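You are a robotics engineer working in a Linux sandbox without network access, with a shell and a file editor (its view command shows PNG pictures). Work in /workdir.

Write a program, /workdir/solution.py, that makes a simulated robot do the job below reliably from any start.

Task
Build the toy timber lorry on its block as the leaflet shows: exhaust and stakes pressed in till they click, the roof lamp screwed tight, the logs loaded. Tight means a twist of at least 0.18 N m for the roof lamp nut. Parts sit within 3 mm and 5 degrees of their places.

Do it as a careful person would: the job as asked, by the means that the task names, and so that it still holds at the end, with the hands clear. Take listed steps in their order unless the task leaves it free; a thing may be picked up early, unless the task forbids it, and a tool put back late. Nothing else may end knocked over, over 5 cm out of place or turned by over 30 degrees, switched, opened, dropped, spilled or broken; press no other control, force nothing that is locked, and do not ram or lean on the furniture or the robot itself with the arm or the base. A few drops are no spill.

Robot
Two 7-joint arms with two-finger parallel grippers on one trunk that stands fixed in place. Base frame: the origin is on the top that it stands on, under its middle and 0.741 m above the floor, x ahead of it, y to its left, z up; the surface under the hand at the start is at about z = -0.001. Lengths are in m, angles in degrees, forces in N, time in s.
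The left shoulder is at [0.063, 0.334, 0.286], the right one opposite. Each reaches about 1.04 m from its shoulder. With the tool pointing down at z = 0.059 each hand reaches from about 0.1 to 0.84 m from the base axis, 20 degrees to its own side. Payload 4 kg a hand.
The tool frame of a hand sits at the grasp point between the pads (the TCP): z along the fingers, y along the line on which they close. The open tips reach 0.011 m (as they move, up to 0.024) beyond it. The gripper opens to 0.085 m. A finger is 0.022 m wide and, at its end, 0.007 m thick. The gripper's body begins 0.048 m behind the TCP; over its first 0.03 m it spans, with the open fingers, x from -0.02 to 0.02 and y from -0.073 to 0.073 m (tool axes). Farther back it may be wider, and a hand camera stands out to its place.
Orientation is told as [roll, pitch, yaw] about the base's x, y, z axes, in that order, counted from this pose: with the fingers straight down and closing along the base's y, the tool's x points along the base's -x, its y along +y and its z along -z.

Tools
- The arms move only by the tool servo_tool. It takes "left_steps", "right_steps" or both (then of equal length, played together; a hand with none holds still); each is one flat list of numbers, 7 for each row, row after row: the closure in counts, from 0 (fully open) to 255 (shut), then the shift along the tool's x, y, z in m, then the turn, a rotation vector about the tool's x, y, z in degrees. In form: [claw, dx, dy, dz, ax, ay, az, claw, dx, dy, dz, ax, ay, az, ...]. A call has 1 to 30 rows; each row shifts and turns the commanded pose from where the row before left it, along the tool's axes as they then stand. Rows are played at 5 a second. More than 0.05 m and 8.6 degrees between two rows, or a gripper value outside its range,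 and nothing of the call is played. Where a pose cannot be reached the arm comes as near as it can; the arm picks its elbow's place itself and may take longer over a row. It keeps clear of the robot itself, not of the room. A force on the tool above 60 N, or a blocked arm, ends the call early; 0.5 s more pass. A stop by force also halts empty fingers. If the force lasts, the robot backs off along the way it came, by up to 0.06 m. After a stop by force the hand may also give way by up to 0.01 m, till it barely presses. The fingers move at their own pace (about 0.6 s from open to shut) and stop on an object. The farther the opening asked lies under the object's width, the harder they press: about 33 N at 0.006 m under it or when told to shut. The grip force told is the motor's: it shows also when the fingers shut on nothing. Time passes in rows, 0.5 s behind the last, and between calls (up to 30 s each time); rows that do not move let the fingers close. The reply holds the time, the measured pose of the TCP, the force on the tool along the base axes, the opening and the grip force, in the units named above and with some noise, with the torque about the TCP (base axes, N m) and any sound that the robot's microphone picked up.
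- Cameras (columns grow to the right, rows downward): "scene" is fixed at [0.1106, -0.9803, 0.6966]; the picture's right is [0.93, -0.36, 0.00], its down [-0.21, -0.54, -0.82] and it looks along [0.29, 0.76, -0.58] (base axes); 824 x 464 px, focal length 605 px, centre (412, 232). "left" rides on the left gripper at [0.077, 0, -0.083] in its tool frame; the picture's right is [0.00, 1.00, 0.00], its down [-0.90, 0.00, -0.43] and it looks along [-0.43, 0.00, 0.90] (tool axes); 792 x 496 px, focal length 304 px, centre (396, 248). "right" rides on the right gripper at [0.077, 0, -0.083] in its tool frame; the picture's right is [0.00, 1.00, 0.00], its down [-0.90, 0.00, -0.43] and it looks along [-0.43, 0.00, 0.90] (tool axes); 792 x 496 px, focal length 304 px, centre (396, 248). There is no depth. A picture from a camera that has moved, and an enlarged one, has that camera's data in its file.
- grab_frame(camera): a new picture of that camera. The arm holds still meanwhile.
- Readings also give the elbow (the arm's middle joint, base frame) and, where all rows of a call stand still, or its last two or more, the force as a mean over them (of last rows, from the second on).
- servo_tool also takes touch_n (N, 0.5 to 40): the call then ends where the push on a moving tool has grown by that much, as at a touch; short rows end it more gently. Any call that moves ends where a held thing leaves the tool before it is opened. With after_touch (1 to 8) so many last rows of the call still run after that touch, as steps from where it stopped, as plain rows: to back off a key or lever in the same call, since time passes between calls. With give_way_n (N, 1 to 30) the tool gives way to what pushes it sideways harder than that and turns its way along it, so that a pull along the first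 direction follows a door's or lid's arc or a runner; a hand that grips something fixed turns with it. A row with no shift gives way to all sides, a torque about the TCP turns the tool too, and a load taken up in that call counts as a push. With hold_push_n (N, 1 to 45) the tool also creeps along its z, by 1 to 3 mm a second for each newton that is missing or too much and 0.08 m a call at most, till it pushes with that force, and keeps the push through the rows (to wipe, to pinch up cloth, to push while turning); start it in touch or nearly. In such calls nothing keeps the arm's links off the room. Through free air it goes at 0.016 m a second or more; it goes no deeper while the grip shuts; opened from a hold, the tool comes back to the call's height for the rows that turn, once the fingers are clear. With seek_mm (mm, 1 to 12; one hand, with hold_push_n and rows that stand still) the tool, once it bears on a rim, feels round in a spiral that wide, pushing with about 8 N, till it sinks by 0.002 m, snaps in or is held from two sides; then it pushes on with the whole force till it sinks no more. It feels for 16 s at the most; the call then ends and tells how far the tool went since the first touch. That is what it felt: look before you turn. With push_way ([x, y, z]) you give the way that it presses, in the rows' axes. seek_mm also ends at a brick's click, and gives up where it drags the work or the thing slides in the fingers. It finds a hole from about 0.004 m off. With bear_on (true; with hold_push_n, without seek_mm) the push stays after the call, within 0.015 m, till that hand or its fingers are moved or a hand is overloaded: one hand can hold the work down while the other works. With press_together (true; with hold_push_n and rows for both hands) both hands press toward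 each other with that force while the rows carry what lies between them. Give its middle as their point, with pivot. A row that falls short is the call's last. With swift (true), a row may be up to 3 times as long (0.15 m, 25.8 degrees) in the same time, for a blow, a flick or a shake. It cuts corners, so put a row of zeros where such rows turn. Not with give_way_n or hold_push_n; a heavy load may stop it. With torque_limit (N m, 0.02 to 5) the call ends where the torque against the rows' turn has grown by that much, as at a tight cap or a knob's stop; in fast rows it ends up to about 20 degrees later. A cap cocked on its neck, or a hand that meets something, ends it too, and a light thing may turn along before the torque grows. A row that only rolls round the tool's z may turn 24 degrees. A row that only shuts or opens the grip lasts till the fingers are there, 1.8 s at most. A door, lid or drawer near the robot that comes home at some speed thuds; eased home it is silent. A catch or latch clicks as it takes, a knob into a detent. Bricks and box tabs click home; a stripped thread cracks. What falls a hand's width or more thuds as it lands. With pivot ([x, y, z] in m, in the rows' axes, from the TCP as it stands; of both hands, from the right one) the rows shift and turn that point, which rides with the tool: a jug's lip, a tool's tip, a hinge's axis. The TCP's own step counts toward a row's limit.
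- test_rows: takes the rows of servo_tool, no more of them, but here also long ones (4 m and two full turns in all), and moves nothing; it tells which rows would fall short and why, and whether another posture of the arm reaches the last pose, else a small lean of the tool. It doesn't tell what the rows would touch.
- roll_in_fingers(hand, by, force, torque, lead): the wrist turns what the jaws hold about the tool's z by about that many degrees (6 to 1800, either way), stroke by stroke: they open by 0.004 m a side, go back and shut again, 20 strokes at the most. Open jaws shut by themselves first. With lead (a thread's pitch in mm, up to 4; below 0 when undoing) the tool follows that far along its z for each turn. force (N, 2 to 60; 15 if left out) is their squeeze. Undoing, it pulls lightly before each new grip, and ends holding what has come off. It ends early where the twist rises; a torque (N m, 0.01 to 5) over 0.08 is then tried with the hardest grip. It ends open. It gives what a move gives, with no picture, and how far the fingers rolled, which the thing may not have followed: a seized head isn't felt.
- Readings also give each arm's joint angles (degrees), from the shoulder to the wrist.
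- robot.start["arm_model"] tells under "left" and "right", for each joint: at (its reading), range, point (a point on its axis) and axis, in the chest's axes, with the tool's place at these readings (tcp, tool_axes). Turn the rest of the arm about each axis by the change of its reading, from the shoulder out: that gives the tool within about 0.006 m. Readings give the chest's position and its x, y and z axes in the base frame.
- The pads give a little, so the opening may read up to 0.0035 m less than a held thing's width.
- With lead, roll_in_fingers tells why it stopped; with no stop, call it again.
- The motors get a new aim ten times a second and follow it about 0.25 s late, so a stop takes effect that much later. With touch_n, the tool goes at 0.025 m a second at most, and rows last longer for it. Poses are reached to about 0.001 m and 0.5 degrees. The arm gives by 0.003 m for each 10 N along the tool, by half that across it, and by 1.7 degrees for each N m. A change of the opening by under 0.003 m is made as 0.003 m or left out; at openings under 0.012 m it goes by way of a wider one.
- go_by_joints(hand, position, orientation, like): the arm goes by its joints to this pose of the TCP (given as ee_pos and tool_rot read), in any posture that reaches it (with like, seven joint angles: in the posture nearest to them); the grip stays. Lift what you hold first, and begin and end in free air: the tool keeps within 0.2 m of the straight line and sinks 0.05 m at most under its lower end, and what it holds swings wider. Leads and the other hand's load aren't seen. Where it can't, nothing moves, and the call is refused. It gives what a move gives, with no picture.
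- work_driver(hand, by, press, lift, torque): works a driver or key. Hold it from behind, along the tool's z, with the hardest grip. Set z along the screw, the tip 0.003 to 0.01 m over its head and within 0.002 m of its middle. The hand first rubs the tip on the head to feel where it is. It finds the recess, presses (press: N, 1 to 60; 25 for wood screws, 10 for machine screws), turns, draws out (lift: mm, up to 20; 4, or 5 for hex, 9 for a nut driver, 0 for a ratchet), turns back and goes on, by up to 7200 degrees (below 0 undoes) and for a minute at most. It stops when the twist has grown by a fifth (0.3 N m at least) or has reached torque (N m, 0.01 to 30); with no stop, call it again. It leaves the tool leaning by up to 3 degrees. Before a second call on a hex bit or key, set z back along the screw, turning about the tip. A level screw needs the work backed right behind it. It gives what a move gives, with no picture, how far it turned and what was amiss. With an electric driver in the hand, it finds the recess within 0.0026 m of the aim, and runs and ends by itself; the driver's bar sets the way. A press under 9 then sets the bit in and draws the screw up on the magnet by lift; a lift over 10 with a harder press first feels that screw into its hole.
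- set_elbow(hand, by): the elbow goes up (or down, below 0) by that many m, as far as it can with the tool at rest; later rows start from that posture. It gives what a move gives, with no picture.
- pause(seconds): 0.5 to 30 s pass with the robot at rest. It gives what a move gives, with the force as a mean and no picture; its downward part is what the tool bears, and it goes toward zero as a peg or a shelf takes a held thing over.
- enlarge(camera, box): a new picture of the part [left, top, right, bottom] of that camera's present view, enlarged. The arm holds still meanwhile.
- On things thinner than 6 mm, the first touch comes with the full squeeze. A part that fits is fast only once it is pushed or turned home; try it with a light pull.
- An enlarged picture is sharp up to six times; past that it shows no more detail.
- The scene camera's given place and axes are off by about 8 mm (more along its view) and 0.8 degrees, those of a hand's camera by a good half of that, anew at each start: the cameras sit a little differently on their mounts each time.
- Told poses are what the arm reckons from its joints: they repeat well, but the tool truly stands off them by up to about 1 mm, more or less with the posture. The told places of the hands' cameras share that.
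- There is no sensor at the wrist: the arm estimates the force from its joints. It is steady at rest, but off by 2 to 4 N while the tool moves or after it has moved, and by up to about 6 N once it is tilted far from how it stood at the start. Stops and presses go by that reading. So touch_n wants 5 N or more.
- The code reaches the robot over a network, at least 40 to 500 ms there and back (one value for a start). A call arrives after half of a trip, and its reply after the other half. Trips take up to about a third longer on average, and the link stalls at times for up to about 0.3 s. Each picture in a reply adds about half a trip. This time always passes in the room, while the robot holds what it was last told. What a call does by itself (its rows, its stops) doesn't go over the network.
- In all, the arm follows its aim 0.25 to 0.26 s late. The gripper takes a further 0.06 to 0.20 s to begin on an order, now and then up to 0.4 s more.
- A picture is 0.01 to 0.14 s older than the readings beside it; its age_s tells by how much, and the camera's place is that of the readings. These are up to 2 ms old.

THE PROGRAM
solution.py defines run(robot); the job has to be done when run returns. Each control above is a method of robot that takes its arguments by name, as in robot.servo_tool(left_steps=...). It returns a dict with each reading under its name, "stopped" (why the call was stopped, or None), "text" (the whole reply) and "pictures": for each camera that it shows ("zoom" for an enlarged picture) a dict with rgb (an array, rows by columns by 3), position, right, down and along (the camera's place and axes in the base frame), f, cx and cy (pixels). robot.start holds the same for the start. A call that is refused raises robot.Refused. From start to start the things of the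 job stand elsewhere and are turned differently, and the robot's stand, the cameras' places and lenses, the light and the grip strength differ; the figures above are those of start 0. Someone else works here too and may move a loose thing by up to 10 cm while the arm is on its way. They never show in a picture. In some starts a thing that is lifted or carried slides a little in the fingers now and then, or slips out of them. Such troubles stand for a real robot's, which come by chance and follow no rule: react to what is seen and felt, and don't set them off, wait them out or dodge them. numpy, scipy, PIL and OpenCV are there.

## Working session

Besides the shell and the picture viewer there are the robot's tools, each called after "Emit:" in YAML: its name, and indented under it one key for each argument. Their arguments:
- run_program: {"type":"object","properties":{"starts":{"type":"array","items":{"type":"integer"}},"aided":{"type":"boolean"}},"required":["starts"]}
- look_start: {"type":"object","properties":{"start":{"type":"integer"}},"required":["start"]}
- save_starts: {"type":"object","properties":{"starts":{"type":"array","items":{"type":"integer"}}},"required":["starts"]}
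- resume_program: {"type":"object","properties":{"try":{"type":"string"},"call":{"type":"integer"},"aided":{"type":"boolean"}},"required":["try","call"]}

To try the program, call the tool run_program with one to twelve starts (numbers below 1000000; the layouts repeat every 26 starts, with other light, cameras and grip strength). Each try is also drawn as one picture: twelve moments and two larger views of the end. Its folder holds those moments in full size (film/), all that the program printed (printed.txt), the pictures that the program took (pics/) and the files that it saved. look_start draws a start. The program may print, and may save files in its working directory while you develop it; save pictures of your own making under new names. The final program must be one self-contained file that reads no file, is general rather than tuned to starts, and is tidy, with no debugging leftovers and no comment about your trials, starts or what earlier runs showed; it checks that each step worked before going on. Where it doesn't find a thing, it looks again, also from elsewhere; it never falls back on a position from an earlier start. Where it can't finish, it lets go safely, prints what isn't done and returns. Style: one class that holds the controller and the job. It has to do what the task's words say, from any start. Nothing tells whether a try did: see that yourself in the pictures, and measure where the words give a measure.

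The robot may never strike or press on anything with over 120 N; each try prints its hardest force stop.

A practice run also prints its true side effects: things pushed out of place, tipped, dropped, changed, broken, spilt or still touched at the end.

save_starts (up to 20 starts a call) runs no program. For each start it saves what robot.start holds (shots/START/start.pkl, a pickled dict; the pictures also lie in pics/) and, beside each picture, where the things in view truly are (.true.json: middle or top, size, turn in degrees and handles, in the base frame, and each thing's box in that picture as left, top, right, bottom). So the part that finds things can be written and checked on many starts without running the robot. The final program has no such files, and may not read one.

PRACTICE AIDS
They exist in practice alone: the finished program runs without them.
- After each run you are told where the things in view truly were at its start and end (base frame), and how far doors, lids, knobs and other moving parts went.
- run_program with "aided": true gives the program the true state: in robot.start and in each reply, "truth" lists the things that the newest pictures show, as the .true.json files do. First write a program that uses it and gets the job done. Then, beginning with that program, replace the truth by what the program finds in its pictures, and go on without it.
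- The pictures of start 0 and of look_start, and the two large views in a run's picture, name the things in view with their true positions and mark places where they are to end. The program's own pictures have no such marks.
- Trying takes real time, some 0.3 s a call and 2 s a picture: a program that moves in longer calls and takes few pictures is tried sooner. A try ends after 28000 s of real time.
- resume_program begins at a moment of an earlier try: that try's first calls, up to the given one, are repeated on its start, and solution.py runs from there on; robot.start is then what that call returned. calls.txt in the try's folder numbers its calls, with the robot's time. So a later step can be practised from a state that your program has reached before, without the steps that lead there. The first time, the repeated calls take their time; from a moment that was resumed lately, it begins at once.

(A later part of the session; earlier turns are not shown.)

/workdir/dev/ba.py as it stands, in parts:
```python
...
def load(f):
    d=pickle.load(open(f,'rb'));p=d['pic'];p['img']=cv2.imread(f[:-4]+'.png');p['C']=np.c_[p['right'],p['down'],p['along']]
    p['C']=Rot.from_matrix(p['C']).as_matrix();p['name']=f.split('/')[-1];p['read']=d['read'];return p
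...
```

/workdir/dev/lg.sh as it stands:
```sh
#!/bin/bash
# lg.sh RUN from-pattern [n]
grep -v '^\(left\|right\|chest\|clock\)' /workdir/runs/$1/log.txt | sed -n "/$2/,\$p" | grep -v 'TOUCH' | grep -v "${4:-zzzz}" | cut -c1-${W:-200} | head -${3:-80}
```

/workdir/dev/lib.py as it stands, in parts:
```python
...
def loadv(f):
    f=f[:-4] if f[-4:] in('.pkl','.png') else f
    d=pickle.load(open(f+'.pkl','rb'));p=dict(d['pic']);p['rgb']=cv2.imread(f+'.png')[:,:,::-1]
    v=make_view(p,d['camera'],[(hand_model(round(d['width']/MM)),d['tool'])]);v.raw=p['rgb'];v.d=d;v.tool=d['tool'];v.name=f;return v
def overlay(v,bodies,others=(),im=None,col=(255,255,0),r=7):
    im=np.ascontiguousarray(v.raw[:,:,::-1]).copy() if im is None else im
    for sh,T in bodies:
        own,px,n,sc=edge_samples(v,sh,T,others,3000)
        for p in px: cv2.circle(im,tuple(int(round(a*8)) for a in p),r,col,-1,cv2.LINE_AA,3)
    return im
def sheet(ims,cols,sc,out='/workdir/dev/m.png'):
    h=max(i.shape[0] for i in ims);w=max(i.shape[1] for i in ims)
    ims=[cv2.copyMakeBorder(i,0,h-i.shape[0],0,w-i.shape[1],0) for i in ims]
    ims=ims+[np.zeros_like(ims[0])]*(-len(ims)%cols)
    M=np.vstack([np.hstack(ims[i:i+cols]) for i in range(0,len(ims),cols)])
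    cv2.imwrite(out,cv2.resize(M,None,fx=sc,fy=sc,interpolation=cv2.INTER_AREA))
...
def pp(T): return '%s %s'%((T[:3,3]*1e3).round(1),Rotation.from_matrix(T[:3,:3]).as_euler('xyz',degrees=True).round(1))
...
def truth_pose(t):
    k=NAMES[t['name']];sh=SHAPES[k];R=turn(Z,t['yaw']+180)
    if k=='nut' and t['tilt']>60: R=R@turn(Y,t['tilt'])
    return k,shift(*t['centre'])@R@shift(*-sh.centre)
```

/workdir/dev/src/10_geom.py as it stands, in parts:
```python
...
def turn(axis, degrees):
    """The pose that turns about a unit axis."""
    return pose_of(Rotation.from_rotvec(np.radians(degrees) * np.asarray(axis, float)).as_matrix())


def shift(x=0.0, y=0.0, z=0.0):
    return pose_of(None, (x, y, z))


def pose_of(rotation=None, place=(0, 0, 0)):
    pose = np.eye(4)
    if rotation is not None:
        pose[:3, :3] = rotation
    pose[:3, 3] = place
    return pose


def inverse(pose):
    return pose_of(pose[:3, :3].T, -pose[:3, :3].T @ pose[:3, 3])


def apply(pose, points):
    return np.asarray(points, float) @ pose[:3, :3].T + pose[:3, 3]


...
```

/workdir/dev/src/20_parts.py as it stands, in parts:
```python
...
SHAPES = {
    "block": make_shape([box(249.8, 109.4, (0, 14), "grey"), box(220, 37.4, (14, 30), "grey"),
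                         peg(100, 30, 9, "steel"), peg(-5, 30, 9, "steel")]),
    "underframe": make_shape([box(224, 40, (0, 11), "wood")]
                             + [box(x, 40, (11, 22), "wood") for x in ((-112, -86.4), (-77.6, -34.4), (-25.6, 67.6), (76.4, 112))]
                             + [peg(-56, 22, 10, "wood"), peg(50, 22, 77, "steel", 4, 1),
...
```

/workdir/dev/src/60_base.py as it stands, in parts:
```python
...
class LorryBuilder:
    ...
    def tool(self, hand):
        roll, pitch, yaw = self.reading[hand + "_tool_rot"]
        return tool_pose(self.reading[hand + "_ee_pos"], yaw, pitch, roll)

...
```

View /workdir/dev/m.png

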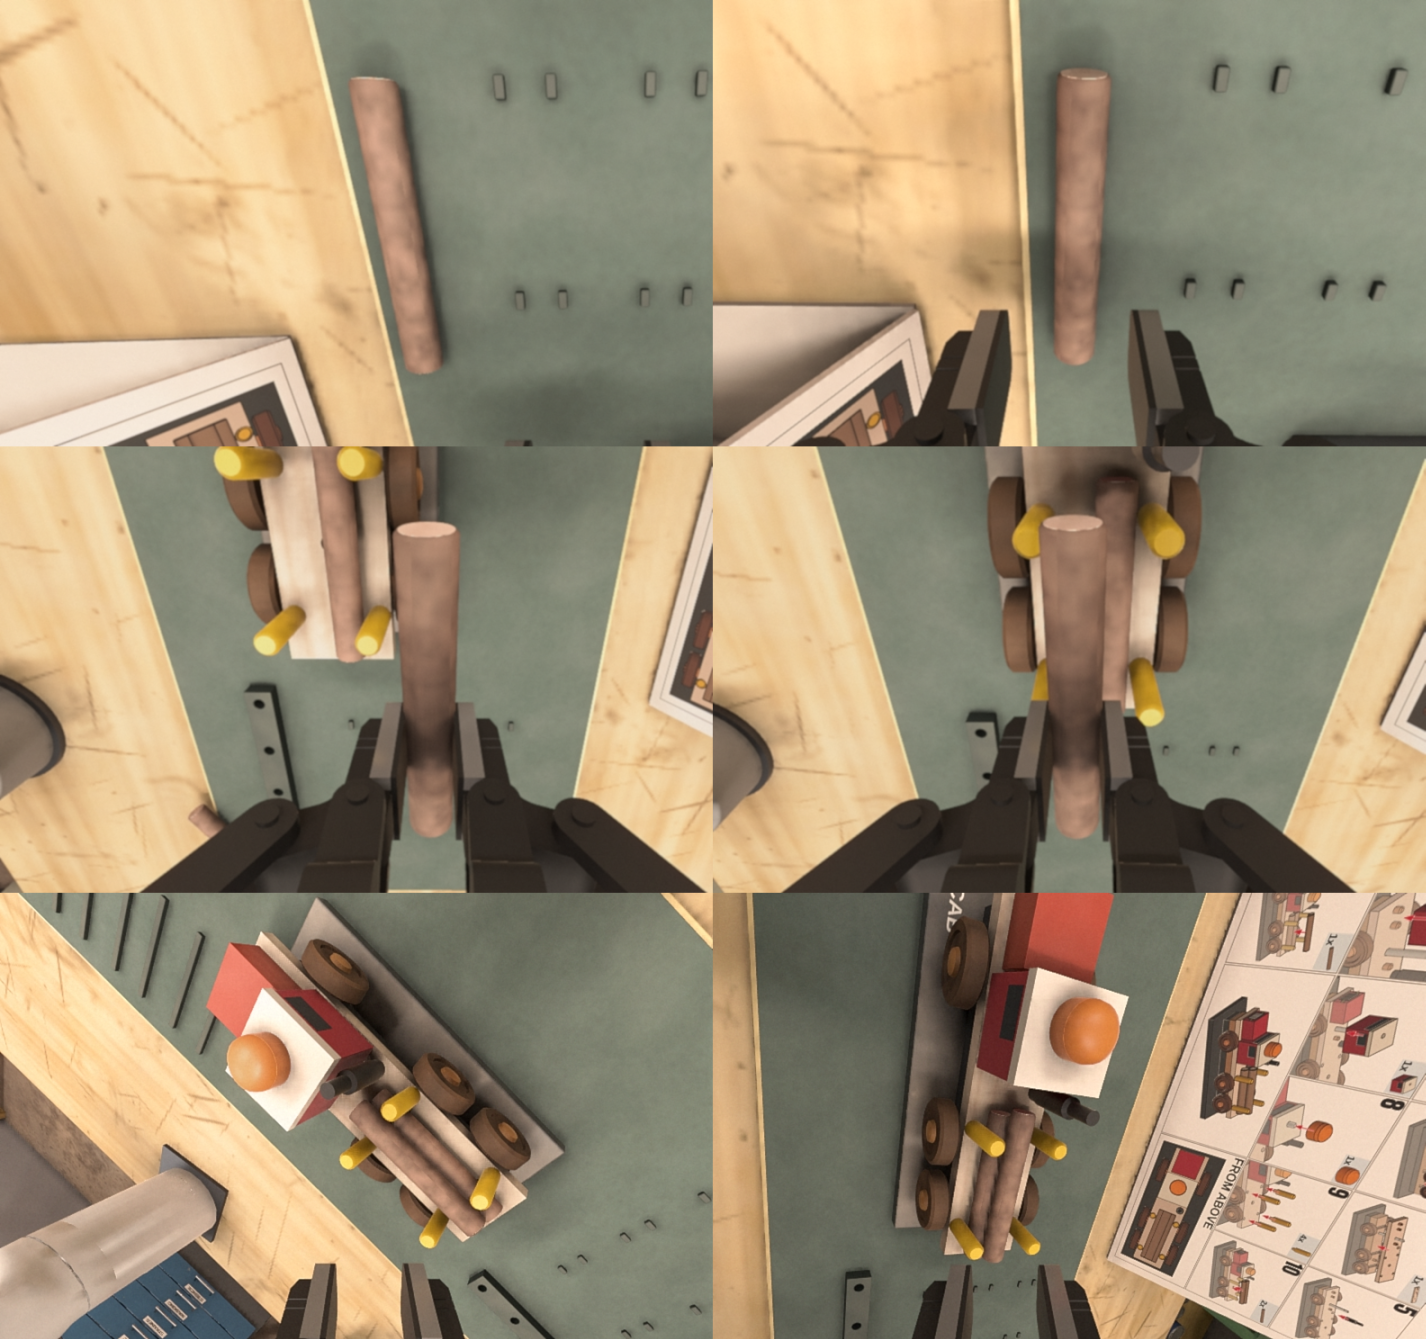

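```bash
cd /workdir/dev; cat > t30.py <<'EOF'
from lib import *
# true pose of logs near the deck, in deck axes, through the log steps
for run in sys.argv[1:]:
    print(run);last=None
    for f in sorted(glob.glob(f'/workdir/runs/{run}/v*.pkl'))[-34:]:
        d=pickle.load(open(f,'rb'));T=d['truth'] or []
        st=[t for t in T if t['name']=='lorry deck']
        if st: deck=st[0]
        else: continue
        P=shift(*deck['centre'])@turn(Z,deck['yaw']+180)
        L=[(apply(inverse(P),t['centre'])*1e3+(57,0,0),t['tilt']) for t in T if t['name']=='toy log']
        s=' '.join('(%.1f %.1f %.0f t%d)'%(*c,t) for c,t in L if abs(c[0])<20 and abs(c[1])<20)
        if s!=last: print('  ',f[-8:-4],round(d['width']*1e3),s)
        last=s
EOF
python t30.py 020_start1 020_start3 020_start7 020_start8 020_start9
```

```text
020_start1
   v068 18 
   v085 16 (-0.3 -8.0 63 t11)
   v086 22 (-0.3 -8.0 10 t11)
   v091 16 (-0.8 8.0 77 t11) (-0.3 -8.0 10 t11)
   v092 22 (-1.8 8.1 10 t11) (-0.3 -8.0 10 t11)
   v098 17 (-1.8 8.1 10 t11) (-0.0 -0.0 77 t1) (-0.3 -8.0 10 t11)
   v099 22 (-1.8 8.1 10 t11) (-1.0 0.0 24 t1) (-0.3 -8.0 10 t11)
020_start3
   v082 18 
   v092 16 (-1.5 -8.3 64 t11)
   v093 23 (-2.6 -7.5 10 t6)
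   v097 16 (-4.2 7.5 77 t12) (-2.6 -7.5 10 t6)
   v098 23 (-4.4 8.5 10 t8) (-2.6 -7.5 10 t6)
   v104 16 (-4.4 8.5 10 t8) (-2.6 -7.5 10 t6) (-1.9 -0.2 86 t11)
   v105 16 (-4.4 8.5 10 t8) (-2.6 -7.5 10 t6) (-1.9 -0.2 82 t11)
   v106 22 (-4.4 8.5 10 t8) (-2.4 -8.4 9 t11) (-0.9 -0.0 23 t3)
   v111 16 (-4.4 8.5 9 t11) (-2.4 -8.4 9 t11)
   v112 16 (-4.4 8.5 9 t11) (-2.4 -8.4 9 t11) (0.1 0.1 80 t3)
   v113 22 (-4.4 8.5 9 t11) (-2.4 -8.4 9 t11) (1.1 0.3 23 t1)
020_start7
   v063 18 
   v082 16 (-0.0 -7.0 63 t2)
   v083 22 (0.2 -8.0 10 t5)
   v088 16 (0.3 8.5 78 t154) (0.2 -8.0 10 t5)
   v089 22 (0.3 8.5 10 t154) (0.2 -8.0 10 t5)
   v093 16 (0.3 8.5 10 t154) (-1.2 2.0 80 t11) (0.2 -8.0 10 t5)
   v094 22 (0.0 9.5 10 t146) (-1.9 0.8 24 t15) (0.2 -8.0 10 t5)
020_start8
   v064 12 
   v084 16 (-0.4 -8.1 63 t8)
   v085 22 (0.7 -8.9 10 t11)
   v089 16 (0.7 -8.9 10 t11) (-0.8 7.0 78 t11)
   v090 22 (0.7 -8.9 10 t11) (-0.1 9.2 10 t17)
   v094 16 (-0.5 -1.0 78 t12) (0.7 -8.9 10 t11) (-0.1 9.2 10 t17)
   v095 22 (-0.9 1.0 24 t6) (0.5 -7.9 10 t10) (-0.1 9.2 10 t17)
020_start9
   v071 26 
   v083 16 (-1.5 -8.3 62 t11)
   v084 22 (-0.6 -7.1 10 t11)
   v090 16 (-0.3 8.2 78 t12) (-0.6 -7.1 10 t11)
   v091 22 (-1.4 9.0 10 t11) (-0.5 -8.1 10 t14)
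   v094 31 (-0.5 -8.1 10 t14)
   v098 16 (-1.4 9.0 10 t11) (-0.5 -8.1 10 t14)
   v099 16 (-0.1 1.1 77 t51) (-1.4 9.0 10 t11) (-0.5 -8.1 10 t14)
   v100 22 (-0.9 -0.0 24 t51) (-2.4 8.8 10 t11) (-1.5 -8.3 10 t11)
   v101 22 (-0.9 -0.0 24 t51) (-1.5 -8.3 10 t11)
   v102 64 (-0.9 -0.0 24 t51) (-2.4 8.8 10 t11) (-1.5 -8.3 10 t11)
   v103 64 (-0.9 -0.0 24 t51) (-1.5 -8.3 10 t11)
   v104 64 (-0.9 -0.0 24 t51) (-2.4 8.8 10 t11) (-1.5 -8.3 10 t11)
```

```bash
cd /workdir/dev; ./lg.sh 020_start3 'STEP log' 100 'plan' | grep 'lorry\|host\|refit\|hand' | head -24 | cut -c1-200; python - <<'EOF'
from lib import *
ims=[]
for i in (96,97):
    v=loadv('/workdir/runs/020_start3/v%03d'%i);T=v.d['truth']
    t=max([t for t in T if t['name']=='toy log'],key=lambda t:t['centre'][2]);k,P=truth_pose(t)
    print('truth in hand',pp(inverse(v.tool)@P))
    G=pose_of(None,(-.012,0,.022))@turn(X,180);H=inverse(G)
    H=shift(.0005,.0001,-.0041)@turn(Y,4.7)@H;print('est',pp(H))
    ims.append(overlay(v,[(SHAPES['log'],v.tool@H)])[50:460,300:560])
sheet(ims,2,2)
EOF
```

```text
[599 1191s c62] refit log (348.1 -36.0 11.1 | 0.0 0.0 61.3) share 0.89 colour 0.82 [(60, 0)] err [ 0.1 -0.  -0.9] yaw 0 tilt 11
[603 1196s c62] refit log (347.1 -36.6 10.7 | -0.0 -0.0 61.3) share 0.85 colour 0.83 [(111, 0)] err [-0.9 -0.6 -1.3] yaw 0 tilt 11
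[612 1213s c63] in hand log (-0.3 -0.2 0.4 | 0.0 -0.8 -0.0) 0.82
[612 1213s c63] lorry (-1.0 0.2 1.3 | 0.0 0.1 0.4) 0.72
[612 1213s c63] host deck (0.2 0.0 52.1 | -0.0 0.0 0.0)
[616 1217s c63] in hand log (0.1 0.1 -2.0 | 0.0 1.5 0.1) 0.80
[616 1217s c63] lorry (-1.6 -0.4 -0.3 | -0.0 0.1 0.0) 0.72
[616 1217s c63] host deck (-0.1 0.1 52.1 | -0.0 0.0 0.1)
[630 1242s c66] refit log (467.7 -104.8 9.0 | 0.0 -4.7 80.1) share 0.73 colour 0.88 [(35, 0)] err [ 1.7  0.2 -3. ] yaw -178 tilt 11
[634 1248s c69] refit log (467.9 -105.4 8.1 | 0.0 -5.6 80.4) share 0.59 colour 0.78 [(24, 0)] err [ 1.9 -0.4 -3.9] yaw -178 tilt 11
[643 1266s c71] in hand log (0.2 0.1 -3.9 | -0.0 4.7 -0.2) 0.73
[643 1266s c71] lorry (1.3 1.4 -1.4 | 0.1 -0.0 0.7) 0.67
[643 1266s c71] host deck (-0.1 -1.1 52.1 | 0.0 0.0 -0.6)
[647 1270s c71] in hand log (0.3 -0.0 -0.2 | 0.0 -0.0 0.1) 0.70
[647 1270s c71] lorry (-0.3 -0.9 0.5 | 0.1 0.0 -0.4) 0.71
[647 1270s c71] host deck (0.2 -0.1 52.1 | -0.0 0.0 -0.2)
[664 1307s c72] lorry (-0.3 -0.5 -0.8 | -0.4 0.3 -0.2) 0.88
[664 1307s c72] host deck (-0.1 -0.1 52.1 | -0.0 0.1 0.1)
[672 1331s c73] refit log (158.1 -159.0 9.8 | 0.0 -0.9 107.9) share 0.81 colour 0.88 [(31, 0)] err [-0.9  1.  -2.2] yaw -0 tilt 11
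[676 1336s c74] refit log (159.2 -159.2 11.2 | 0.0 -0.6 108.1) share 0.77 colour 0.90 [(87, 0)] err [ 0.2  0.8 -0.8] yaw 0 tilt 11
[685 1350s c75] in hand log (-0.4 -0.0 0.3 | 0.0 0.0 0.1) 0.80
[685 1350s c75] lorry (-0.0 0.2 1.3 | 0.0 -0.0 -0.0) 0.73
[685 1350s c75] host deck (-0.0 0.0 52.1 | -0.0 0.0 0.1)
[688 1353s c75] in hand log (0.1 -0.1 -0.4 | -0.0 0.5 -0.1) 0.78
truth in hand [10.8  0.4 18.1] [179.4  -0.5   0.4]
est [14.3  0.1 16.8] [-180.     4.7    0. ]
truth in hand [10.7 -0.1 17.7] [179.5   4.2   0.3]
est [14.3  0.1 16.8] [-180.     4.7    0. ]
```

View /workdir/dev/m.png

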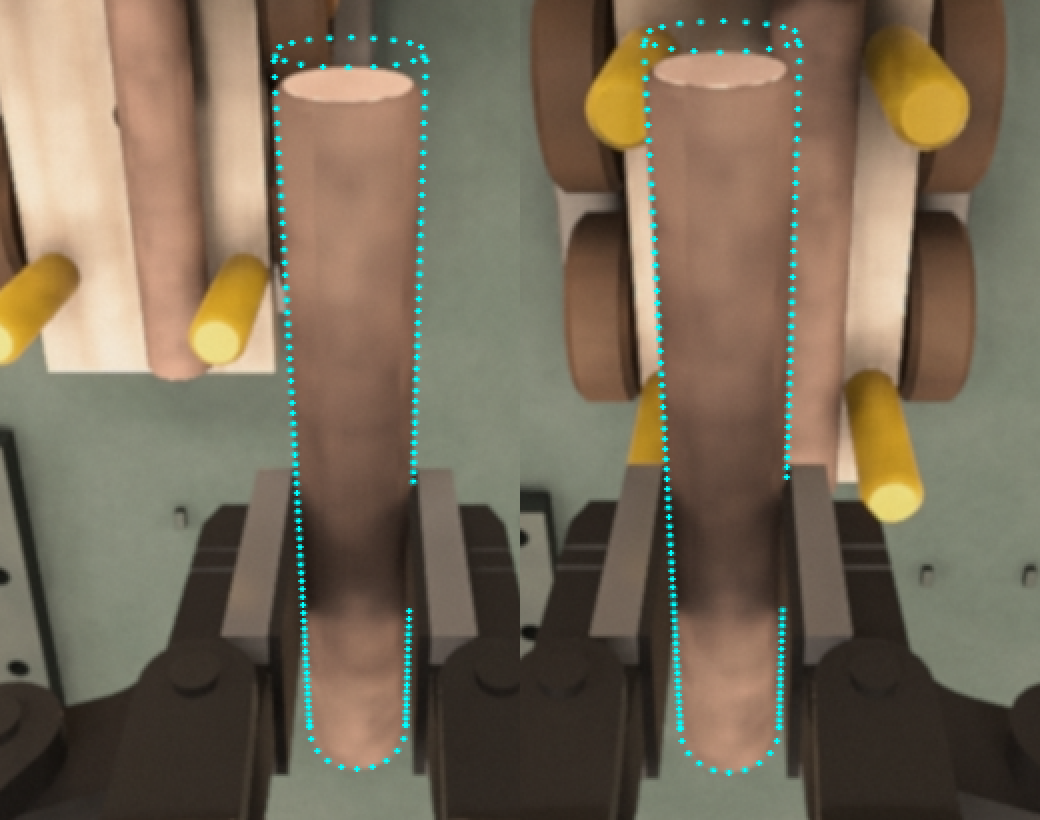

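```bash
cd /workdir/dev; grep 'deck' ../runs/020_start4/log.txt | head -16 | cut -c1-220;  grep -B7 -A5 'TROUBLE' ../runs/020_start9/log.txt | cut -c1-200;  grep -B4 -A3 'TROUBLE' ../runs/020_start1/log.txt | cut -c1-200; python - <<'EOF'
import pickle,glob,cv2
from lib import sheet
F=[f for f in sorted(glob.glob('/workdir/runs/020_start4/v*.pkl')) if 300<pickle.load(open(f,'rb'))['read']['clock']<330]
print(F);sheet([cv2.imread(f[:-4]+'.png') for f in F[:4]],2,.7)
EOF
```

```text
[34 75s c12] found deck (528.1 -62.9 23.2 | 89.2 0.9 104.6) 0.69 0.82 err [345.2 220.7  10.4] yaw 25 tilt 6
[168 294s c30] === STEP deck [0.    0.    0.052]
[168 294s c30] plan deck NONE
[171 298s c30] refit deck (552.3 -60.9 5.9 | -92.2 10.9 101.9) share 0.32 colour 0.05 [(-40, 0), (-44, 0), (-50, 0), (-62, 0)] err [349.  217.9  -7.5] yaw 22 tilt 6
[178 310s c36] found deck (552.6 -155.4 14.5 | -89.4 1.4 -75.3) 0.68 0.74 err [369.8 128.2   1.6] yaw -155 tilt 6
[178 310s c36] TROUBLE the deck is not where it was 
[178 310s c36] plan deck NONE
[181 317s c36] refit deck (581.7 -145.3 18.6 | 100.6 -7.6 -72.9) share 0.48 colour 0.03 [(-5, 0), (-8, 0), (-8, 0), (-11, 0)] err [378.9 132.4   3.7] yaw -153 tilt 6
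[184 321s c39] found deck (699.6 -333.4 22.5 | 84.8 0.0 -23.2) 0.84 1.06 err [502.5 -62.   10.4] yaw -103 tilt 6
[184 321s c39] TROUBLE the deck is not where it was 
[184 321s c39] plan deck NONE
[187 327s c39] refit deck (680.2 -355.2 24.0 | 96.1 8.5 157.5) share 0.03 colour 0.09 [(-211, 0), (-221, 0), (-224, 0), (-226, 0)] err [491.3 -64.7   9.9] yaw 77 tilt 6
[205 374s c61] found deck (574.1 -78.4 22.5 | 90.8 -0.1 -74.2) 0.74 0.88 err [371.  199.7   9.4] yaw -154 tilt 6
[205 374s c61] TROUBLE the deck is not where it was 
[205 374s c61] plan deck NONE
[211 394s c62] refit deck (546.0 -85.6 12.2 | -88.9 1.6 -75.3) share 0.51 colour 0.06 [(3, 0), (-7, 0), (-9, 0), (-15, 0)] err [363.1 198.   -0.6] yaw -155 tilt 6
[571 1067s c53] === STEP log [-0.057  0.008  0.072]
[571 1067s c56] plan log left 7.9 grip (0.0 0.0 22.0 | 180.0 0.0 0.0) pick (105.7 -143.3 24.3 | 173.9 -0.9 -109.8) put (331.6 29.8 113.3 | -179.5 -0.2 79.8) 30
[575 1079s c57] refit log (106.5 -129.3 0.7 | -0.0 0.0 70.0) share 0.89 colour 0.85 [(59, 0)] err [ 0.5 -0.3 -0.3] yaw 180 tilt 51
[575 1079s c59] plan log left 6.9 grip (0.0 0.0 22.0 | 180.0 0.0 180.0) pick (106.5 -129.3 22.6 | -180.0 -0.0 -110.0) put (331.6 29.8 113.3 | 179.5 0.2 -100.2) 30
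[579 1085s c59] refit log (106.6 -129.1 0.7 | 0.0 0.0 70.1) share 0.93 colour 0.87 [(134, 0)] err [ 0.6 -0.1 -0.3] yaw -180 tilt 51
[579 1085s c61] plan log left 6.7 grip (0.0 0.0 22.0 | 180.0 0.0 180.0) pick (106.6 -129.0 22.6 | -180.0 -0.0 -109.9) put (331.6 29.8 113.3 | 179.5 0.2 -100.2) 30
[583 1093s c61] gripped log width 0.0 of 16.3 off (-0.2 0.1 0.2 | 0.0 -0.1 -0.2) 33.9
[585 1095s c61] TROUBLE the fingers have not got the log 
[585 1095s c63] plan log left 7.0 grip (0.0 0.0 22.0 | 180.0 0.0 180.0) pick (251.9 -304.8 36.8 | -177.1 -0.2 -121.7) put (331.6 29.8 113.3 | 179.5 0.2 -100.2) 30
[589 1104s c63] refit log (252.9 -305.6 11.8 | -0.0 2.5 58.4) share 0.93 colour 0.86 [(65, 0)] err [ 0.9 -0.6  0.8] yaw -179 tilt 11
[589 1104s c65] plan log left 6.5 grip (0.0 0.0 22.0 | 180.0 0.0 0.0) pick (253.4 -304.8 33.7 | -180.0 -2.5 -121.6) put (331.6 29.8 113.3 | -179.5 -0.2 79.8) 30
[593 1109s c65] refit log (252.8 -305.5 10.5 | 0.0 0.4 57.6) share 0.92 colour 0.91 [(133, 0)] err [ 0.8 -0.5 -0.5] yaw -179 tilt 11
[593 1109s c67] plan log left 6.4 grip (0.0 0.0 22.0 | 180.0 0.0 180.0) pick (252.8 -305.4 32.4 | 180.0 -0.4 -122.4) put (331.6 29.8 113.3 | 179.5 0.2 -100.2) 30
--
[624 1167s c68] lorry (-0.4 0.6 -0.0 | -0.2 0.2 -0.4) 0.91
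[624 1167s c68] host deck (-0.1 -0.0 52.0 | 0.0 0.0 0.1)
[624 1167s c68] SITS log (-1.2 -0.3 -0.7 | 0.0 0.1 0.0) 0.85
[624 1167s c68] === STEP log [-0.057  0.     0.086]
[624 1167s c68] plan log left 2.5 grip (0.0 0.0 22.0 | 180.0 0.0 180.0) pick (106.6 -129.0 22.6 | -180.0 -0.0 -109.9) put (338.2 28.3 111.5 | -179.9 -0.1 -100.1) 30
[632 1192s c69] refit log (114.4 -117.5 0.8 | 0.0 0.0 72.0) share 0.06 colour 0.17 [(-67, 0)] err [ 8.4 11.5 -0.2] yaw -178 tilt 51
[635 1196s c69] found log (118.7 -33.3 0.2 | -5.0 1.3 94.8) 0.93 1.18 err [ 0.7 -1.3 -0.8] yaw 180 tilt 51
[635 1196s c69] TROUBLE the log is not where it was 
[635 1196s c71] plan log left 5.3 grip (0.0 0.0 22.0 | 180.0 0.0 180.0) pick (120.6 -32.6 22.1 | 175.0 -1.3 -85.2) put (338.2 28.3 111.5 | -179.9 -0.1 -100.1) 30
[640 1203s c71] refit log (118.4 -32.5 0.7 | -0.0 0.0 94.6) share 0.95 colour 0.83 [(68, 0)] err [ 0.4 -0.5 -0.3] yaw 180 tilt 51
[640 1203s c72] plan log left 3.3 grip (0.0 0.0 22.0 | 180.0 0.0 180.0) pick (118.4 -32.5 22.7 | 180.0 -0.0 -85.4) put (338.2 28.3 111.5 | -179.9 -0.1 -100.1) 30
[643 1207s c72] refit log (118.6 -32.5 0.7 | 0.0 0.0 94.6) share 0.92 colour 0.85 [(132, 0)] err [ 0.6 -0.5 -0.3] yaw 180 tilt 51
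[643 1207s c73] plan log left 3.2 grip (0.0 0.0 22.0 | 180.0 0.0 180.0) pick (118.6 -32.4 22.7 | 180.0 -0.0 -85.4) put (338.2 28.3 111.5 | -179.9 -0.1 -100.1) 30
[268 490s c42] === STEP cab [0.045 0.    0.064]
[268 490s c42] plan cab left 3.3 grip (4.1 0.0 47.4 | 180.0 15.0 0.0) pick (359.4 462.0 48.9 | 178.2 4.1 77.1) put (376.7 -63.4 112.8 | -179.8 14.8 -88.4) 71
[273 502s c43] refit cab (361.2 462.9 7.6 | -3.3 -7.1 77.8) share 0.27 colour 0.71 [(-73, 741), (-85, 733), (-75, 876), (-59, 1098), (-98, 2347)] err [ 1.  11.9  6.4] yaw -178 tilt 19
[276 507s c43] found cab (357.9 447.4 -0.2 | -1.5 9.8 76.8) 0.87 1.12 err [ 0.3  4.  -1.6] yaw -179 tilt 19
[276 507s c43] TROUBLE the cab is not where it was 
[276 507s c43] plan cab left 1.8 grip (0.0 0.0 48.0 | 180.0 0.0 180.0) pick (358.6 455.6 47.1 | -178.5 -9.8 -103.2) put (376.6 -59.2 113.3 | 179.8 0.2 91.5) 71
[282 519s c44] refit cab (356.1 440.1 2.5 | 2.2 -19.2 -103.5) share 0.98 colour 0.84 [(147, 42), (23, 309), (9, 286), (-40, 305), (-58, 2738)] err [-0.8  1.   0. ] yaw 1 tilt 19
[282 519s c44] plan cab left 3.1 grip (0.0 0.0 48.0 | 180.0 0.0 0.0) pick (358.0 455.9 47.8 | -177.8 -19.2 -103.5) put (376.6 -59.2 113.3 | -179.8 -0.2 -88.5) 71
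['/workdir/runs/020_start4/v030.pkl', '/workdir/runs/020_start4/v031.pkl', '/workdir/runs/020_start4/v032.pkl', '/workdir/runs/020_start4/v033.pkl', '/workdir/runs/020_start4/v034.pkl', '/workdir/runs/020_start4/v035.pkl']
```

View /workdir/dev/m.png

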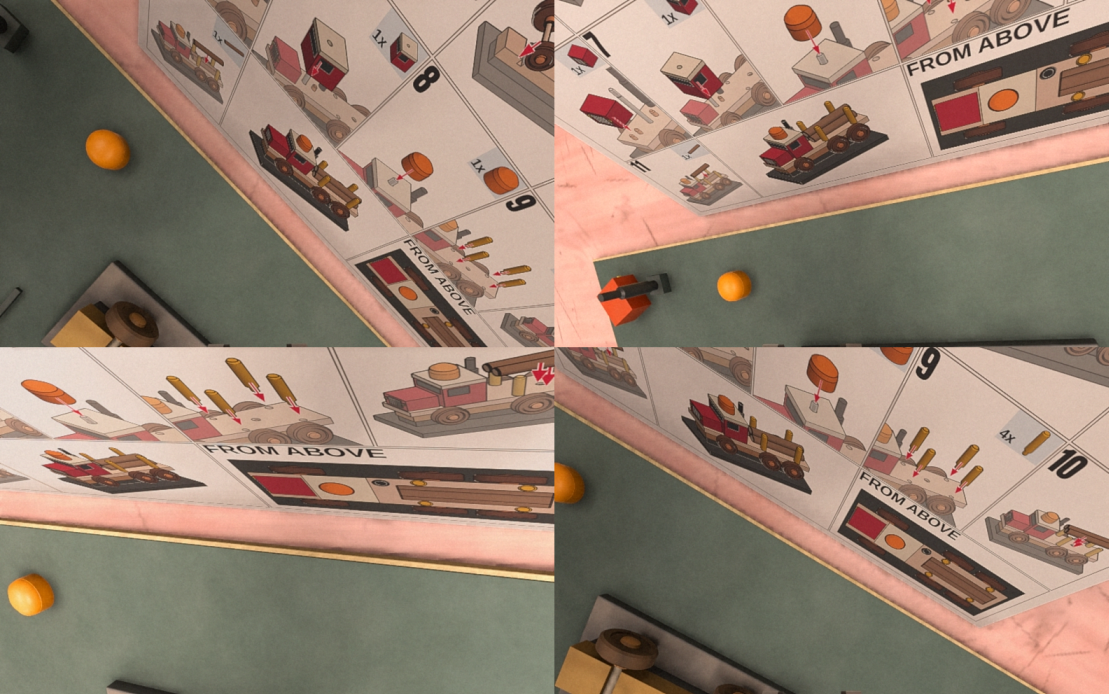

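```bash
cd /workdir/dev; cat src/50_board.py; cat t14.py; head -40 ../runs/020_start4/log.txt | grep 'board\|found' | cut -c1-170;  python - <<'EOF'
import cv2
from lib import sheet
sheet([cv2.imread('/workdir/runs/020_start4/v%03d.png'%i) for i in range(6)],3,.6)
EOF
```

```text
# ---------------------------------------------------------------- finding things in pictures

def locate_board(views):
    """The rough pose of the green board, whichever way round, and how well the views bear it out."""
    cell = 0.01
    ground = grid(np.arange(-0.2, 1.2, cell), np.arange(-0.9, 0.9, cell), [0.01])
    green, seen = np.zeros((2, len(ground)), np.float32)
    for view in views:
        visible = in_sight(view, ground)
        dark_green = np.log(colours_at(view, ground[visible]) + 3) @ (-1, 1.15, -0.3) + 0.725
        green[visible] += np.clip(dark_green / 0.08, -1, 1)
        seen[visible] += 1
    evidence = (green / np.maximum(seen, 1)).reshape(140, -1)
    around = grid(*[np.arange(-50, 51) * cell] * 2, [0])
    best = (-np.inf, None)
    for yaw in range(-180, 0, 3):
        beyond = (np.abs(apply(turn(Z, -yaw), around)[:, :2]) - BOARD_SIZE / 2).max(axis=1)
        kernel = np.select([beyond < -0.05, beyond < 0, beyond < 0.05], [0.25, 1, -1]).reshape(101, 101)
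        scores = cv2.filter2D(evidence, -1, kernel / kernel[kernel > 0].sum(), borderType=cv2.BORDER_CONSTANT).ravel()
        scores[ground[:, 0] < 0.15] = -1
        if scores.max() > best[0]:
            best = (scores.max(), shift(*ground[scores.argmax()]) @ turn(Z, yaw))
    return best[::-1]


def best_match(shape, poses, shifts, views, slack, others=(), most=80):
    """The best of the poses, each tried with every shift, and its score."""
    scores = np.array([match(shape, pose, shifts, views, slack, others, most) for pose in poses])
    i, j = np.unravel_index(scores.argmax(), scores.shape)
    return shift(*shifts[j]) @ poses[i], scores[i, j]


def square(reach, step, heights=(0,)):
    """Level shifts up to the reach, at each of the heights."""
    ticks = np.arange(-round(reach / step), round(reach / step) + 1) * step
    return grid(ticks, ticks, heights)


def fit_board(rough, views):
    fits = []
    for way in (0, 180):
        poses = [rough @ turn(Z, way + angle) for angle in range(-3, 4)]
        start = best_match(BOARD, poses, square(0.03, 5 * MM, (-0.01, 0, 0.01)), views, 5 * MM)[0]
        fits.append(fit(BOARD, start, views, [0.02, 0.02, 0.01, 0.01, 0.01, 2], reach=8 * MM))
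    return max(fits, key=lambda found: found.share)


def fit_leaflet(board, views):
    """The leaflet leans back behind the board."""
    poses = [board @ shift(0, 0.21, -7 * MM) @ turn(Z, angle) @ turn(X, 60.4) for angle in range(-16, 17, 2)]
    start = best_match(LEAFLET, poses, square(0.09, 6 * MM), views, 5 * MM, most=120)[0]
    return fit(LEAFLET, start, views, [0.02, 0.02, 2 * MM, 1, 0.01, 3], reach=8 * MM, axes=board)


def hues_at(view, points):
    return np.log(colours_at(view, points) + 3) @ HUES


def note_backdrop(view, board, others):
    """Notes in the view the hues of the board's green and of the table."""
    spots = square(0.6, 0.012)
    beyond = (np.abs(spots[:, :2]) - BOARD_SIZE / 2).max(axis=1)
    spots = apply(board, spots)
    seen = in_sight(view, spots, others)
    mat, table = (hues_at(view, spots[seen & part]) for part in (beyond < -0.01, (beyond > 0.02) & (beyond < 0.2)))
    usual = np.array([0.6, 0.27, 0.15])
    view.table = np.median(table, axis=0) if len(table) > 30 else None
    if len(mat) > 30:
        view.mat = np.median(mat[mat[:, 1] <= np.percentile(mat[:, 1], 40)], axis=0)
    else:
        view.mat = (np.median(np.log(view.rgb[::8, ::8] + 3), axis=(0, 1)) @ HUES if view.table is None else view.table) - usual
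    view.table = view.mat + usual if view.table is None else view.table


def likeness(view, points, paints):
    """How likely it is, by the colour alone, that the view shows one of the paints at the points."""
    hues = hues_at(view, points) - view.mat
    classes = dict(PAINTS, mat=((0, 0, 0), (0.3, 0.04, 0.05)), table=(view.table - view.mat, (0.15, 0.04, 0.06)))
    density = {name: (1 + (((hues - mean) / spread) ** 2).sum(axis=1) / 6) ** -4.5 / np.prod(spread)
               for name, (mean, spread) in classes.items()}
    own = sum(density[name] for name in paints if name in density)
    return own / (own + density["mat"] + density["table"] + 0.3 * sum(density.values()) - 0.3 * own + 0.3)


def resting(shape, face):
    """The shape's pose when it lies on that face, with its heart over the origin."""
    x, y, _ = apply(face, shape.heart)
    return shift(-x, -y, -apply(face, shape.box)[:, 2].min()) @ face


def footprint(shape, pose, cell):
    """A kernel that answers to the shape as seen from above, against a rim around it."""
    spots = square(shape.size * 1.3 + 0.02, cell)
    inside = np.uint8(np.isfinite(top_of([(shape, pose)], spots))).reshape(round(len(spots) ** 0.5), -1)
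    rim = cv2.dilate(inside, np.ones((9, 9))) - cv2.dilate(inside, np.ones((3, 3)))
    return np.float32(inside / inside.sum() - 0.8 * rim / rim.sum())


def propose(kind, face, views, spots, others, most):
    """Rough poses at which the colours in the views suggest a part that lies on this face."""
    shape, rest = SHAPES[kind], resting(SHAPES[kind], face)
    points = spots.reshape(-1, 3) + apply(rest, shape.heart) * Z
    paints = {"wheel set": ["tyre", "cream"], "cab": ["red", "cream"]}.get(kind, shape.paint[:1])
    total, count = np.zeros((2, len(points)), np.float32)
    for view in views:
        seen = in_sight(view, points, others)
        total[seen] += likeness(view, points[seen], paints)
        count[seen] += 1
    chances = (total / np.maximum(count, 1)).reshape(spots.shape[:2])
    cell = np.linalg.norm(spots[0, 1, :2] - spots[0, 0, :2])
    upright = kind in SPINS and abs(face[2, :3] @ SPINS[kind]) > 0.9
    yaws = [0] if upright else np.arange(0, 180, 6 if shape.size > 0.05 else 15)
    scores = np.array([cv2.filter2D(chances, -1, footprint(shape, turn(Z, yaw) @ rest, cell), borderType=cv2.BORDER_CONSTANT)
                       for yaw in yaws])
    best, found = scores.max(axis=0), []
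    while len(found) < most and best.max() > 0.06:
        i, j = np.unravel_index(best.argmax(), best.shape)
        found.append((best[i, j], shift(*spots[i, j]), yaws[scores[:, i, j].argmax()], rest))
        best[np.linalg.norm(spots[..., :2] - spots[i, j, :2], axis=2) < np.clip(0.6 * shape.size, 0.02, 0.04)] = 0
    return found


def painted(view, shape, pose, others, ticks, grow):
    """Points on the shape that the view shows, their paints, and the area that each stands for."""
    eye, (pixels, depths) = view.camera[:3, 3], project(view, apply(pose, shape.box))
    rays = rays_through(view, grid(*np.linspace(pixels.min(axis=0), pixels.max(axis=0), ticks).T))
    depth, solid = cast(shape, apply(inverse(pose), eye), rays @ pose[:3, :3], grow)
    points, paints = eye + rays[depth < 9] * depth[depth < 9, None], shape.paint[solid[depth < 9]]
    seen = in_sight(view, points, others)
    return points[seen], paints[seen], np.ptp(pixels, axis=0).prod() * (depths.mean() / view.f / ticks) ** 2


def colouring(shape, pose, views, others):
    """How well the colours in the views suit the shape at this pose, from 0 to 1."""
    chances = [np.zeros(1)]
    for view in views:
        points, paints, _ = painted(view, shape, pose, others, 24, -0.5 * MM)
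        chances += [likeness(view, points[paints == paint], [paint]) for paint in PAINTS if paint in paints]
    return np.concatenate(chances).mean()


def red_misfit(shape, pose, views, others):
    """The area in square mm over which the views show red where the shape has none, or none where it has."""
    misfit = 0.0
    for view in views if "red" in shape.paint else []:
        points, paints, area = painted(view, shape, pose, others, 48, 0.0)
        red = hues_at(view, points)[:, 1] - view.mat[1] > 0.45
        misfit += ((red != (paints == "red")) & (paints != "hole")).sum() * area / MM ** 2
    return misfit


def showing(views, shape, pose, most=3):
    """The views that show the shape best."""
    shown = [(in_sight(view, apply(pose, shape.box)).mean() * (1 + 0.2 * view.f / project(view, pose[:3, 3])[1] * MM), i)
             for i, view in enumerate(views)]
    return [views[i] for share, i in sorted(shown, reverse=True)[:most] if share > 0.3]


def examine(kind, proposal, views, others):
    """Fits a proposal to the edges, each way round, and rates it by edges and colours together."""
    shape, (_, place, yaw, rest) = SHAPES[kind], proposal
    views = showing(views, shape, place @ turn(Z, yaw) @ rest)
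    if not views:
        return None
    sides = np.ptp(apply(rest, shape.box)[:, :2], axis=0)
    upright = kind in SPINS and abs(rest[2, :3] @ SPINS[kind]) > 0.9
    ways = [0] if upright or kind in ("log", "wheel set") else range(0, 360, 90 if sides.max() < 1.4 * sides.min() else 180)
    turns = [0] if upright else np.arange(-3, 4) * (2 if shape.size > 0.1 else 4 if shape.size > 0.05 else 10)
    shifts = square(np.clip(0.25 * shape.size, 9 * MM, 0.024), 2.5 * MM)
    starts = [best_match(shape, [place @ turn(Z, yaw + way + angle) @ rest for angle in turns], shifts, views, 3 * MM, others)
              for way in ways]
    if max(score for _, score in starts) < 0.4:
        return None
    fits = [fit(shape, pose, views, [6 * MM, 6 * MM, 3 * MM, 8, 8, 10], others) for pose, score in starts
            if score > max(score for _, score in starts) - 0.12]
    best = max(fits, key=lambda found: found.support)
    best.colour = colouring(shape, best.pose, views, others)
    best.rating = best.share + 0.5 * min(best.colour, 0.5)
    return best


def detect(kind, count, views, spots, others, taken=(), hints=()):
    """Up to so many parts of a kind, at the hinted poses or over a grid of spots, apart from the poses already taken."""
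    shape, found = SHAPES[kind], []

    def apart(pose, poses):
        return all(np.linalg.norm(apply(pose, shape.heart) - apply(other, shape.heart)) > 0.012 for other in poses)

    for pose in hints:
        one = fit(shape, pose, showing(views, shape, pose) or views[:1], [3 * MM, 3 * MM, 0.3 * MM, 0.3, 0.3, 1], others)
        one.rating, one.hint = one.share + 0.5 * min(colouring(shape, one.pose, views, others), 0.5), 1
        if one.rating > 0.9 and apart(one.pose, taken) and len(found) < count:
            found.append(one)
    if len(found) == count:
        return found
    for faces, sure in ((RESTS[kind][:1], 1.0), (RESTS[kind][1:], 1.05)):
        proposals = [(face, proposal) for face in faces
                     for proposal in propose(kind, FACES[face], views, spots, others, count + len(taken) + 11)]
        proposals = sorted(proposals, key=lambda pair: -pair[1][0])[:count + len(taken) + max(11, 3 * len(faces))]
        for rank, (face, proposal) in enumerate(proposals):
            if sum(one.rating > sure for one in found) >= count and (
                    rank > count + 2 or proposal[0] < 0.7 * min(one.hint for one in found)):
                break
            one = examine(kind, proposal, views, others)
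            if one and apart(one.pose, taken):
                one.rating, one.hint = one.rating - 0.03 * (face > 0), proposal[0]
                ranked, found = sorted(found + [one], key=lambda other: -other.rating), []
                for other in ranked:
                    if len(found) < count and apart(other.pose, [kept.pose for kept in found]):
                        found.append(other)
        if sum(one.rating > 1.0 for one in found) >= count and kind != "nut":
            break
    return [one for one in found if one.rating > 0.72]
from lib import *
def test(run,s,verbose=False):
    V=survey_views(run);TT=[truth_pose(t) for t in run_truth(run,s) if t['name'] in NAMES];t0=time.time()
    B=fit_board(locate_board(V)[0],V).pose;L=fit_leaflet(B,V).pose
    floor=[(TABLE,raised(B,-.01)),(BOARD,B)];others=[(STAND,np.eye(4)),(LEAFLET,L),(BOARD,B)]
    for v in V: note_backdrop(v,B,others)
    c=apply(B,corners([-.62,-.42,0],[.55,.45,0]));xs,ys=[np.arange(c[:,i].min(),c[:,i].max(),.003) for i in(0,1)]
    spots=grid(xs,ys,[0]);spots[:,2]=np.minimum(top_of(floor,spots),B[2,3]);spots=spots.reshape(len(xs),len(ys),3)
    out=[]
    for k,n in COUNTS.items():
        t=time.time();F=detect(k,n,V,spots,others);o=k[:4]+':'
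        for f in F:
            sh=SHAPES[k];e=[(np.linalg.norm(apply(f.pose,sh.centre)-apply(T,sh.centre))*1e3,T) for kk,T in TT if kk==k]
            if not e: o+=' (%.2f,%.2f)?'%(f.share,f.colour)
            else:
                d,T=min(e,key=lambda x:x[0]);ang=offset(f.pose,T)[1] if k not in SPINS else angle_between(f.pose[:3,:3]@SPINS[k],T[:3,:3]@SPINS[k])
                if k in('log','wheel set'): ang=min(ang,180-ang)
                o+=' %.2f,%.2f'%(f.share,f.colour)+('' if d<6 and ang<16 else ' BAD(%.0f,%.0f)'%(d,ang))
            others.append((sh,f.pose))
        if len(F)<n: o+=' MISSING'
        out.append(o+' %.0fs'%(time.time()-t))
    print(s,'%.0fs'%(time.time()-t0),' | '.join(out),flush=True)
if __name__=='__main__':
  for r in sys.argv[1:]: test('../runs/'+r,int(r.split('start')[1]))
[11 23s c1] board [ 0.37 -0.18  0.01] [  0.   0. -75.] 1.0548372
[15 34s c1] board [ 0.37 -0.18  0.01] [  0.   0. -75.] 1.1064299
[18 38s c1] board [ 0.37 -0.18  0.01] [  0.   0. -75.] 1.1458136
[21 42s c2] board [ 0.37 -0.18  0.01] [  0.   0. -75.] 1.1915733
[26 57s c2] board [ 0.37 -0.18  0.01] [  0.   0. -75.] 1.1370094
[31 70s c2] board [ 0.37 -0.18  0.01] [  0.   0. -75.] 1.1660464
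[34 75s c2] board [ 0.37 -0.18  0.01] [  0.   0. -75.] 1.1808511
[34 75s c4] board (365.0 -177.8 3.3 | -0.0 -0.0 -75.2) 0.8627621429465275 leaflet (-17.0 189.7 -7.3 | 60.0 -0.0 -0.1) 0.9687552526609212
[34 75s c6] found block (350.8 -180.8 1.7 | 0.5 0.1 104.9) 0.96 1.21 err [-0.1  0.2 -2.8] yaw -0 tilt 0
[34 75s c12] found deck (528.1 -62.9 23.2 | 89.2 0.9 104.6) 0.69 0.82 err [345.2 220.7  10.4] yaw 25 tilt 6
[34 75s c14] found underframe (466.6 -151.6 4.2 | 0.3 0.2 104.9) 0.86 1.11 err [-0.2 -0.4 -0.4] yaw -0 tilt 0
[34 75s c15] found bonnet (380.6 195.2 4.4 | 1.0 -1.8 -50.2) 0.84 1.09 err [ 0.7 -1.2 -0.7] yaw -91 tilt 0
[34 75s c16] found cab (125.9 205.2 0.8 | -0.8 14.8 101.4) 0.94 1.19 err [-0.8 -0.2 -1.1] yaw 0 tilt 15
[34 75s c18] found wheel set (165.3 44.1 24.7 | -7.9 2.0 106.6) 0.79 1.04 err [1.3 1.1 1.7] yaw -0 tilt 8
[34 75s c18] found wheel set (261.5 232.4 23.4 | -7.5 3.5 79.5) 0.79 1.04 err [ 0.5 -0.6  0.4] yaw 178 tilt 10
[34 75s c18] found wheel set (150.8 -94.0 22.9 | -7.0 -2.5 98.3) 0.75 1.00 err [ 0.8  0.  -0.1] yaw -2 tilt 16
[34 75s c19] found log (243.4 -481.6 3.2 | 10.5 3.4 90.7) 0.89 1.14 err [ 1.4 -0.6  0.2] yaw -179 tilt 0
[34 75s c19] found log (368.2 -587.2 13.9 | -16.6 0.3 69.5) 0.84 1.09 err [0.2 0.8 0.9] yaw 1 tilt 11
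[34 75s c19] found log (474.0 -510.5 13.5 | 1.1 0.2 167.1) 0.79 1.04 err [-1.  -0.5  0.5] yaw 0 tilt 11
[34 75s c22] found nut (424.5 31.3 4.9 | 0.0 -0.1 -6.5) 0.99 1.24 err [ 0.4  0.3 -0.1] yaw -24 tilt 0
[34 75s c23] found stake (321.0 -380.5 5.5 | -0.0 0.0 -75.2) 0.96 1.21 err [ 0.   0.5 -1.5] yaw 180 tilt 0
[34 75s c23] found stake (332.3 -423.0 5.4 | -0.0 0.1 -75.2) 0.95 1.20 err [ 0.3  0.  -1.6] yaw 180 tilt 0
[34 75s c23] found stake (343.7 -465.6 5.3 | 0.0 -0.0 -75.2) 0.93 1.18 err [ 0.7  0.4 -1.7] yaw 180 tilt 0
[34 75s c23] found stake (354.4 -508.3 5.5 | -0.1 -0.0 -75.2) 0.93 1.13 err [-0.6 -0.3 -1.5] yaw 180 tilt 0
[34 75s c23] found exhaust (406.6 143.7 5.3 | -0.1 -0.0 -75.2) 0.88 1.13 
```

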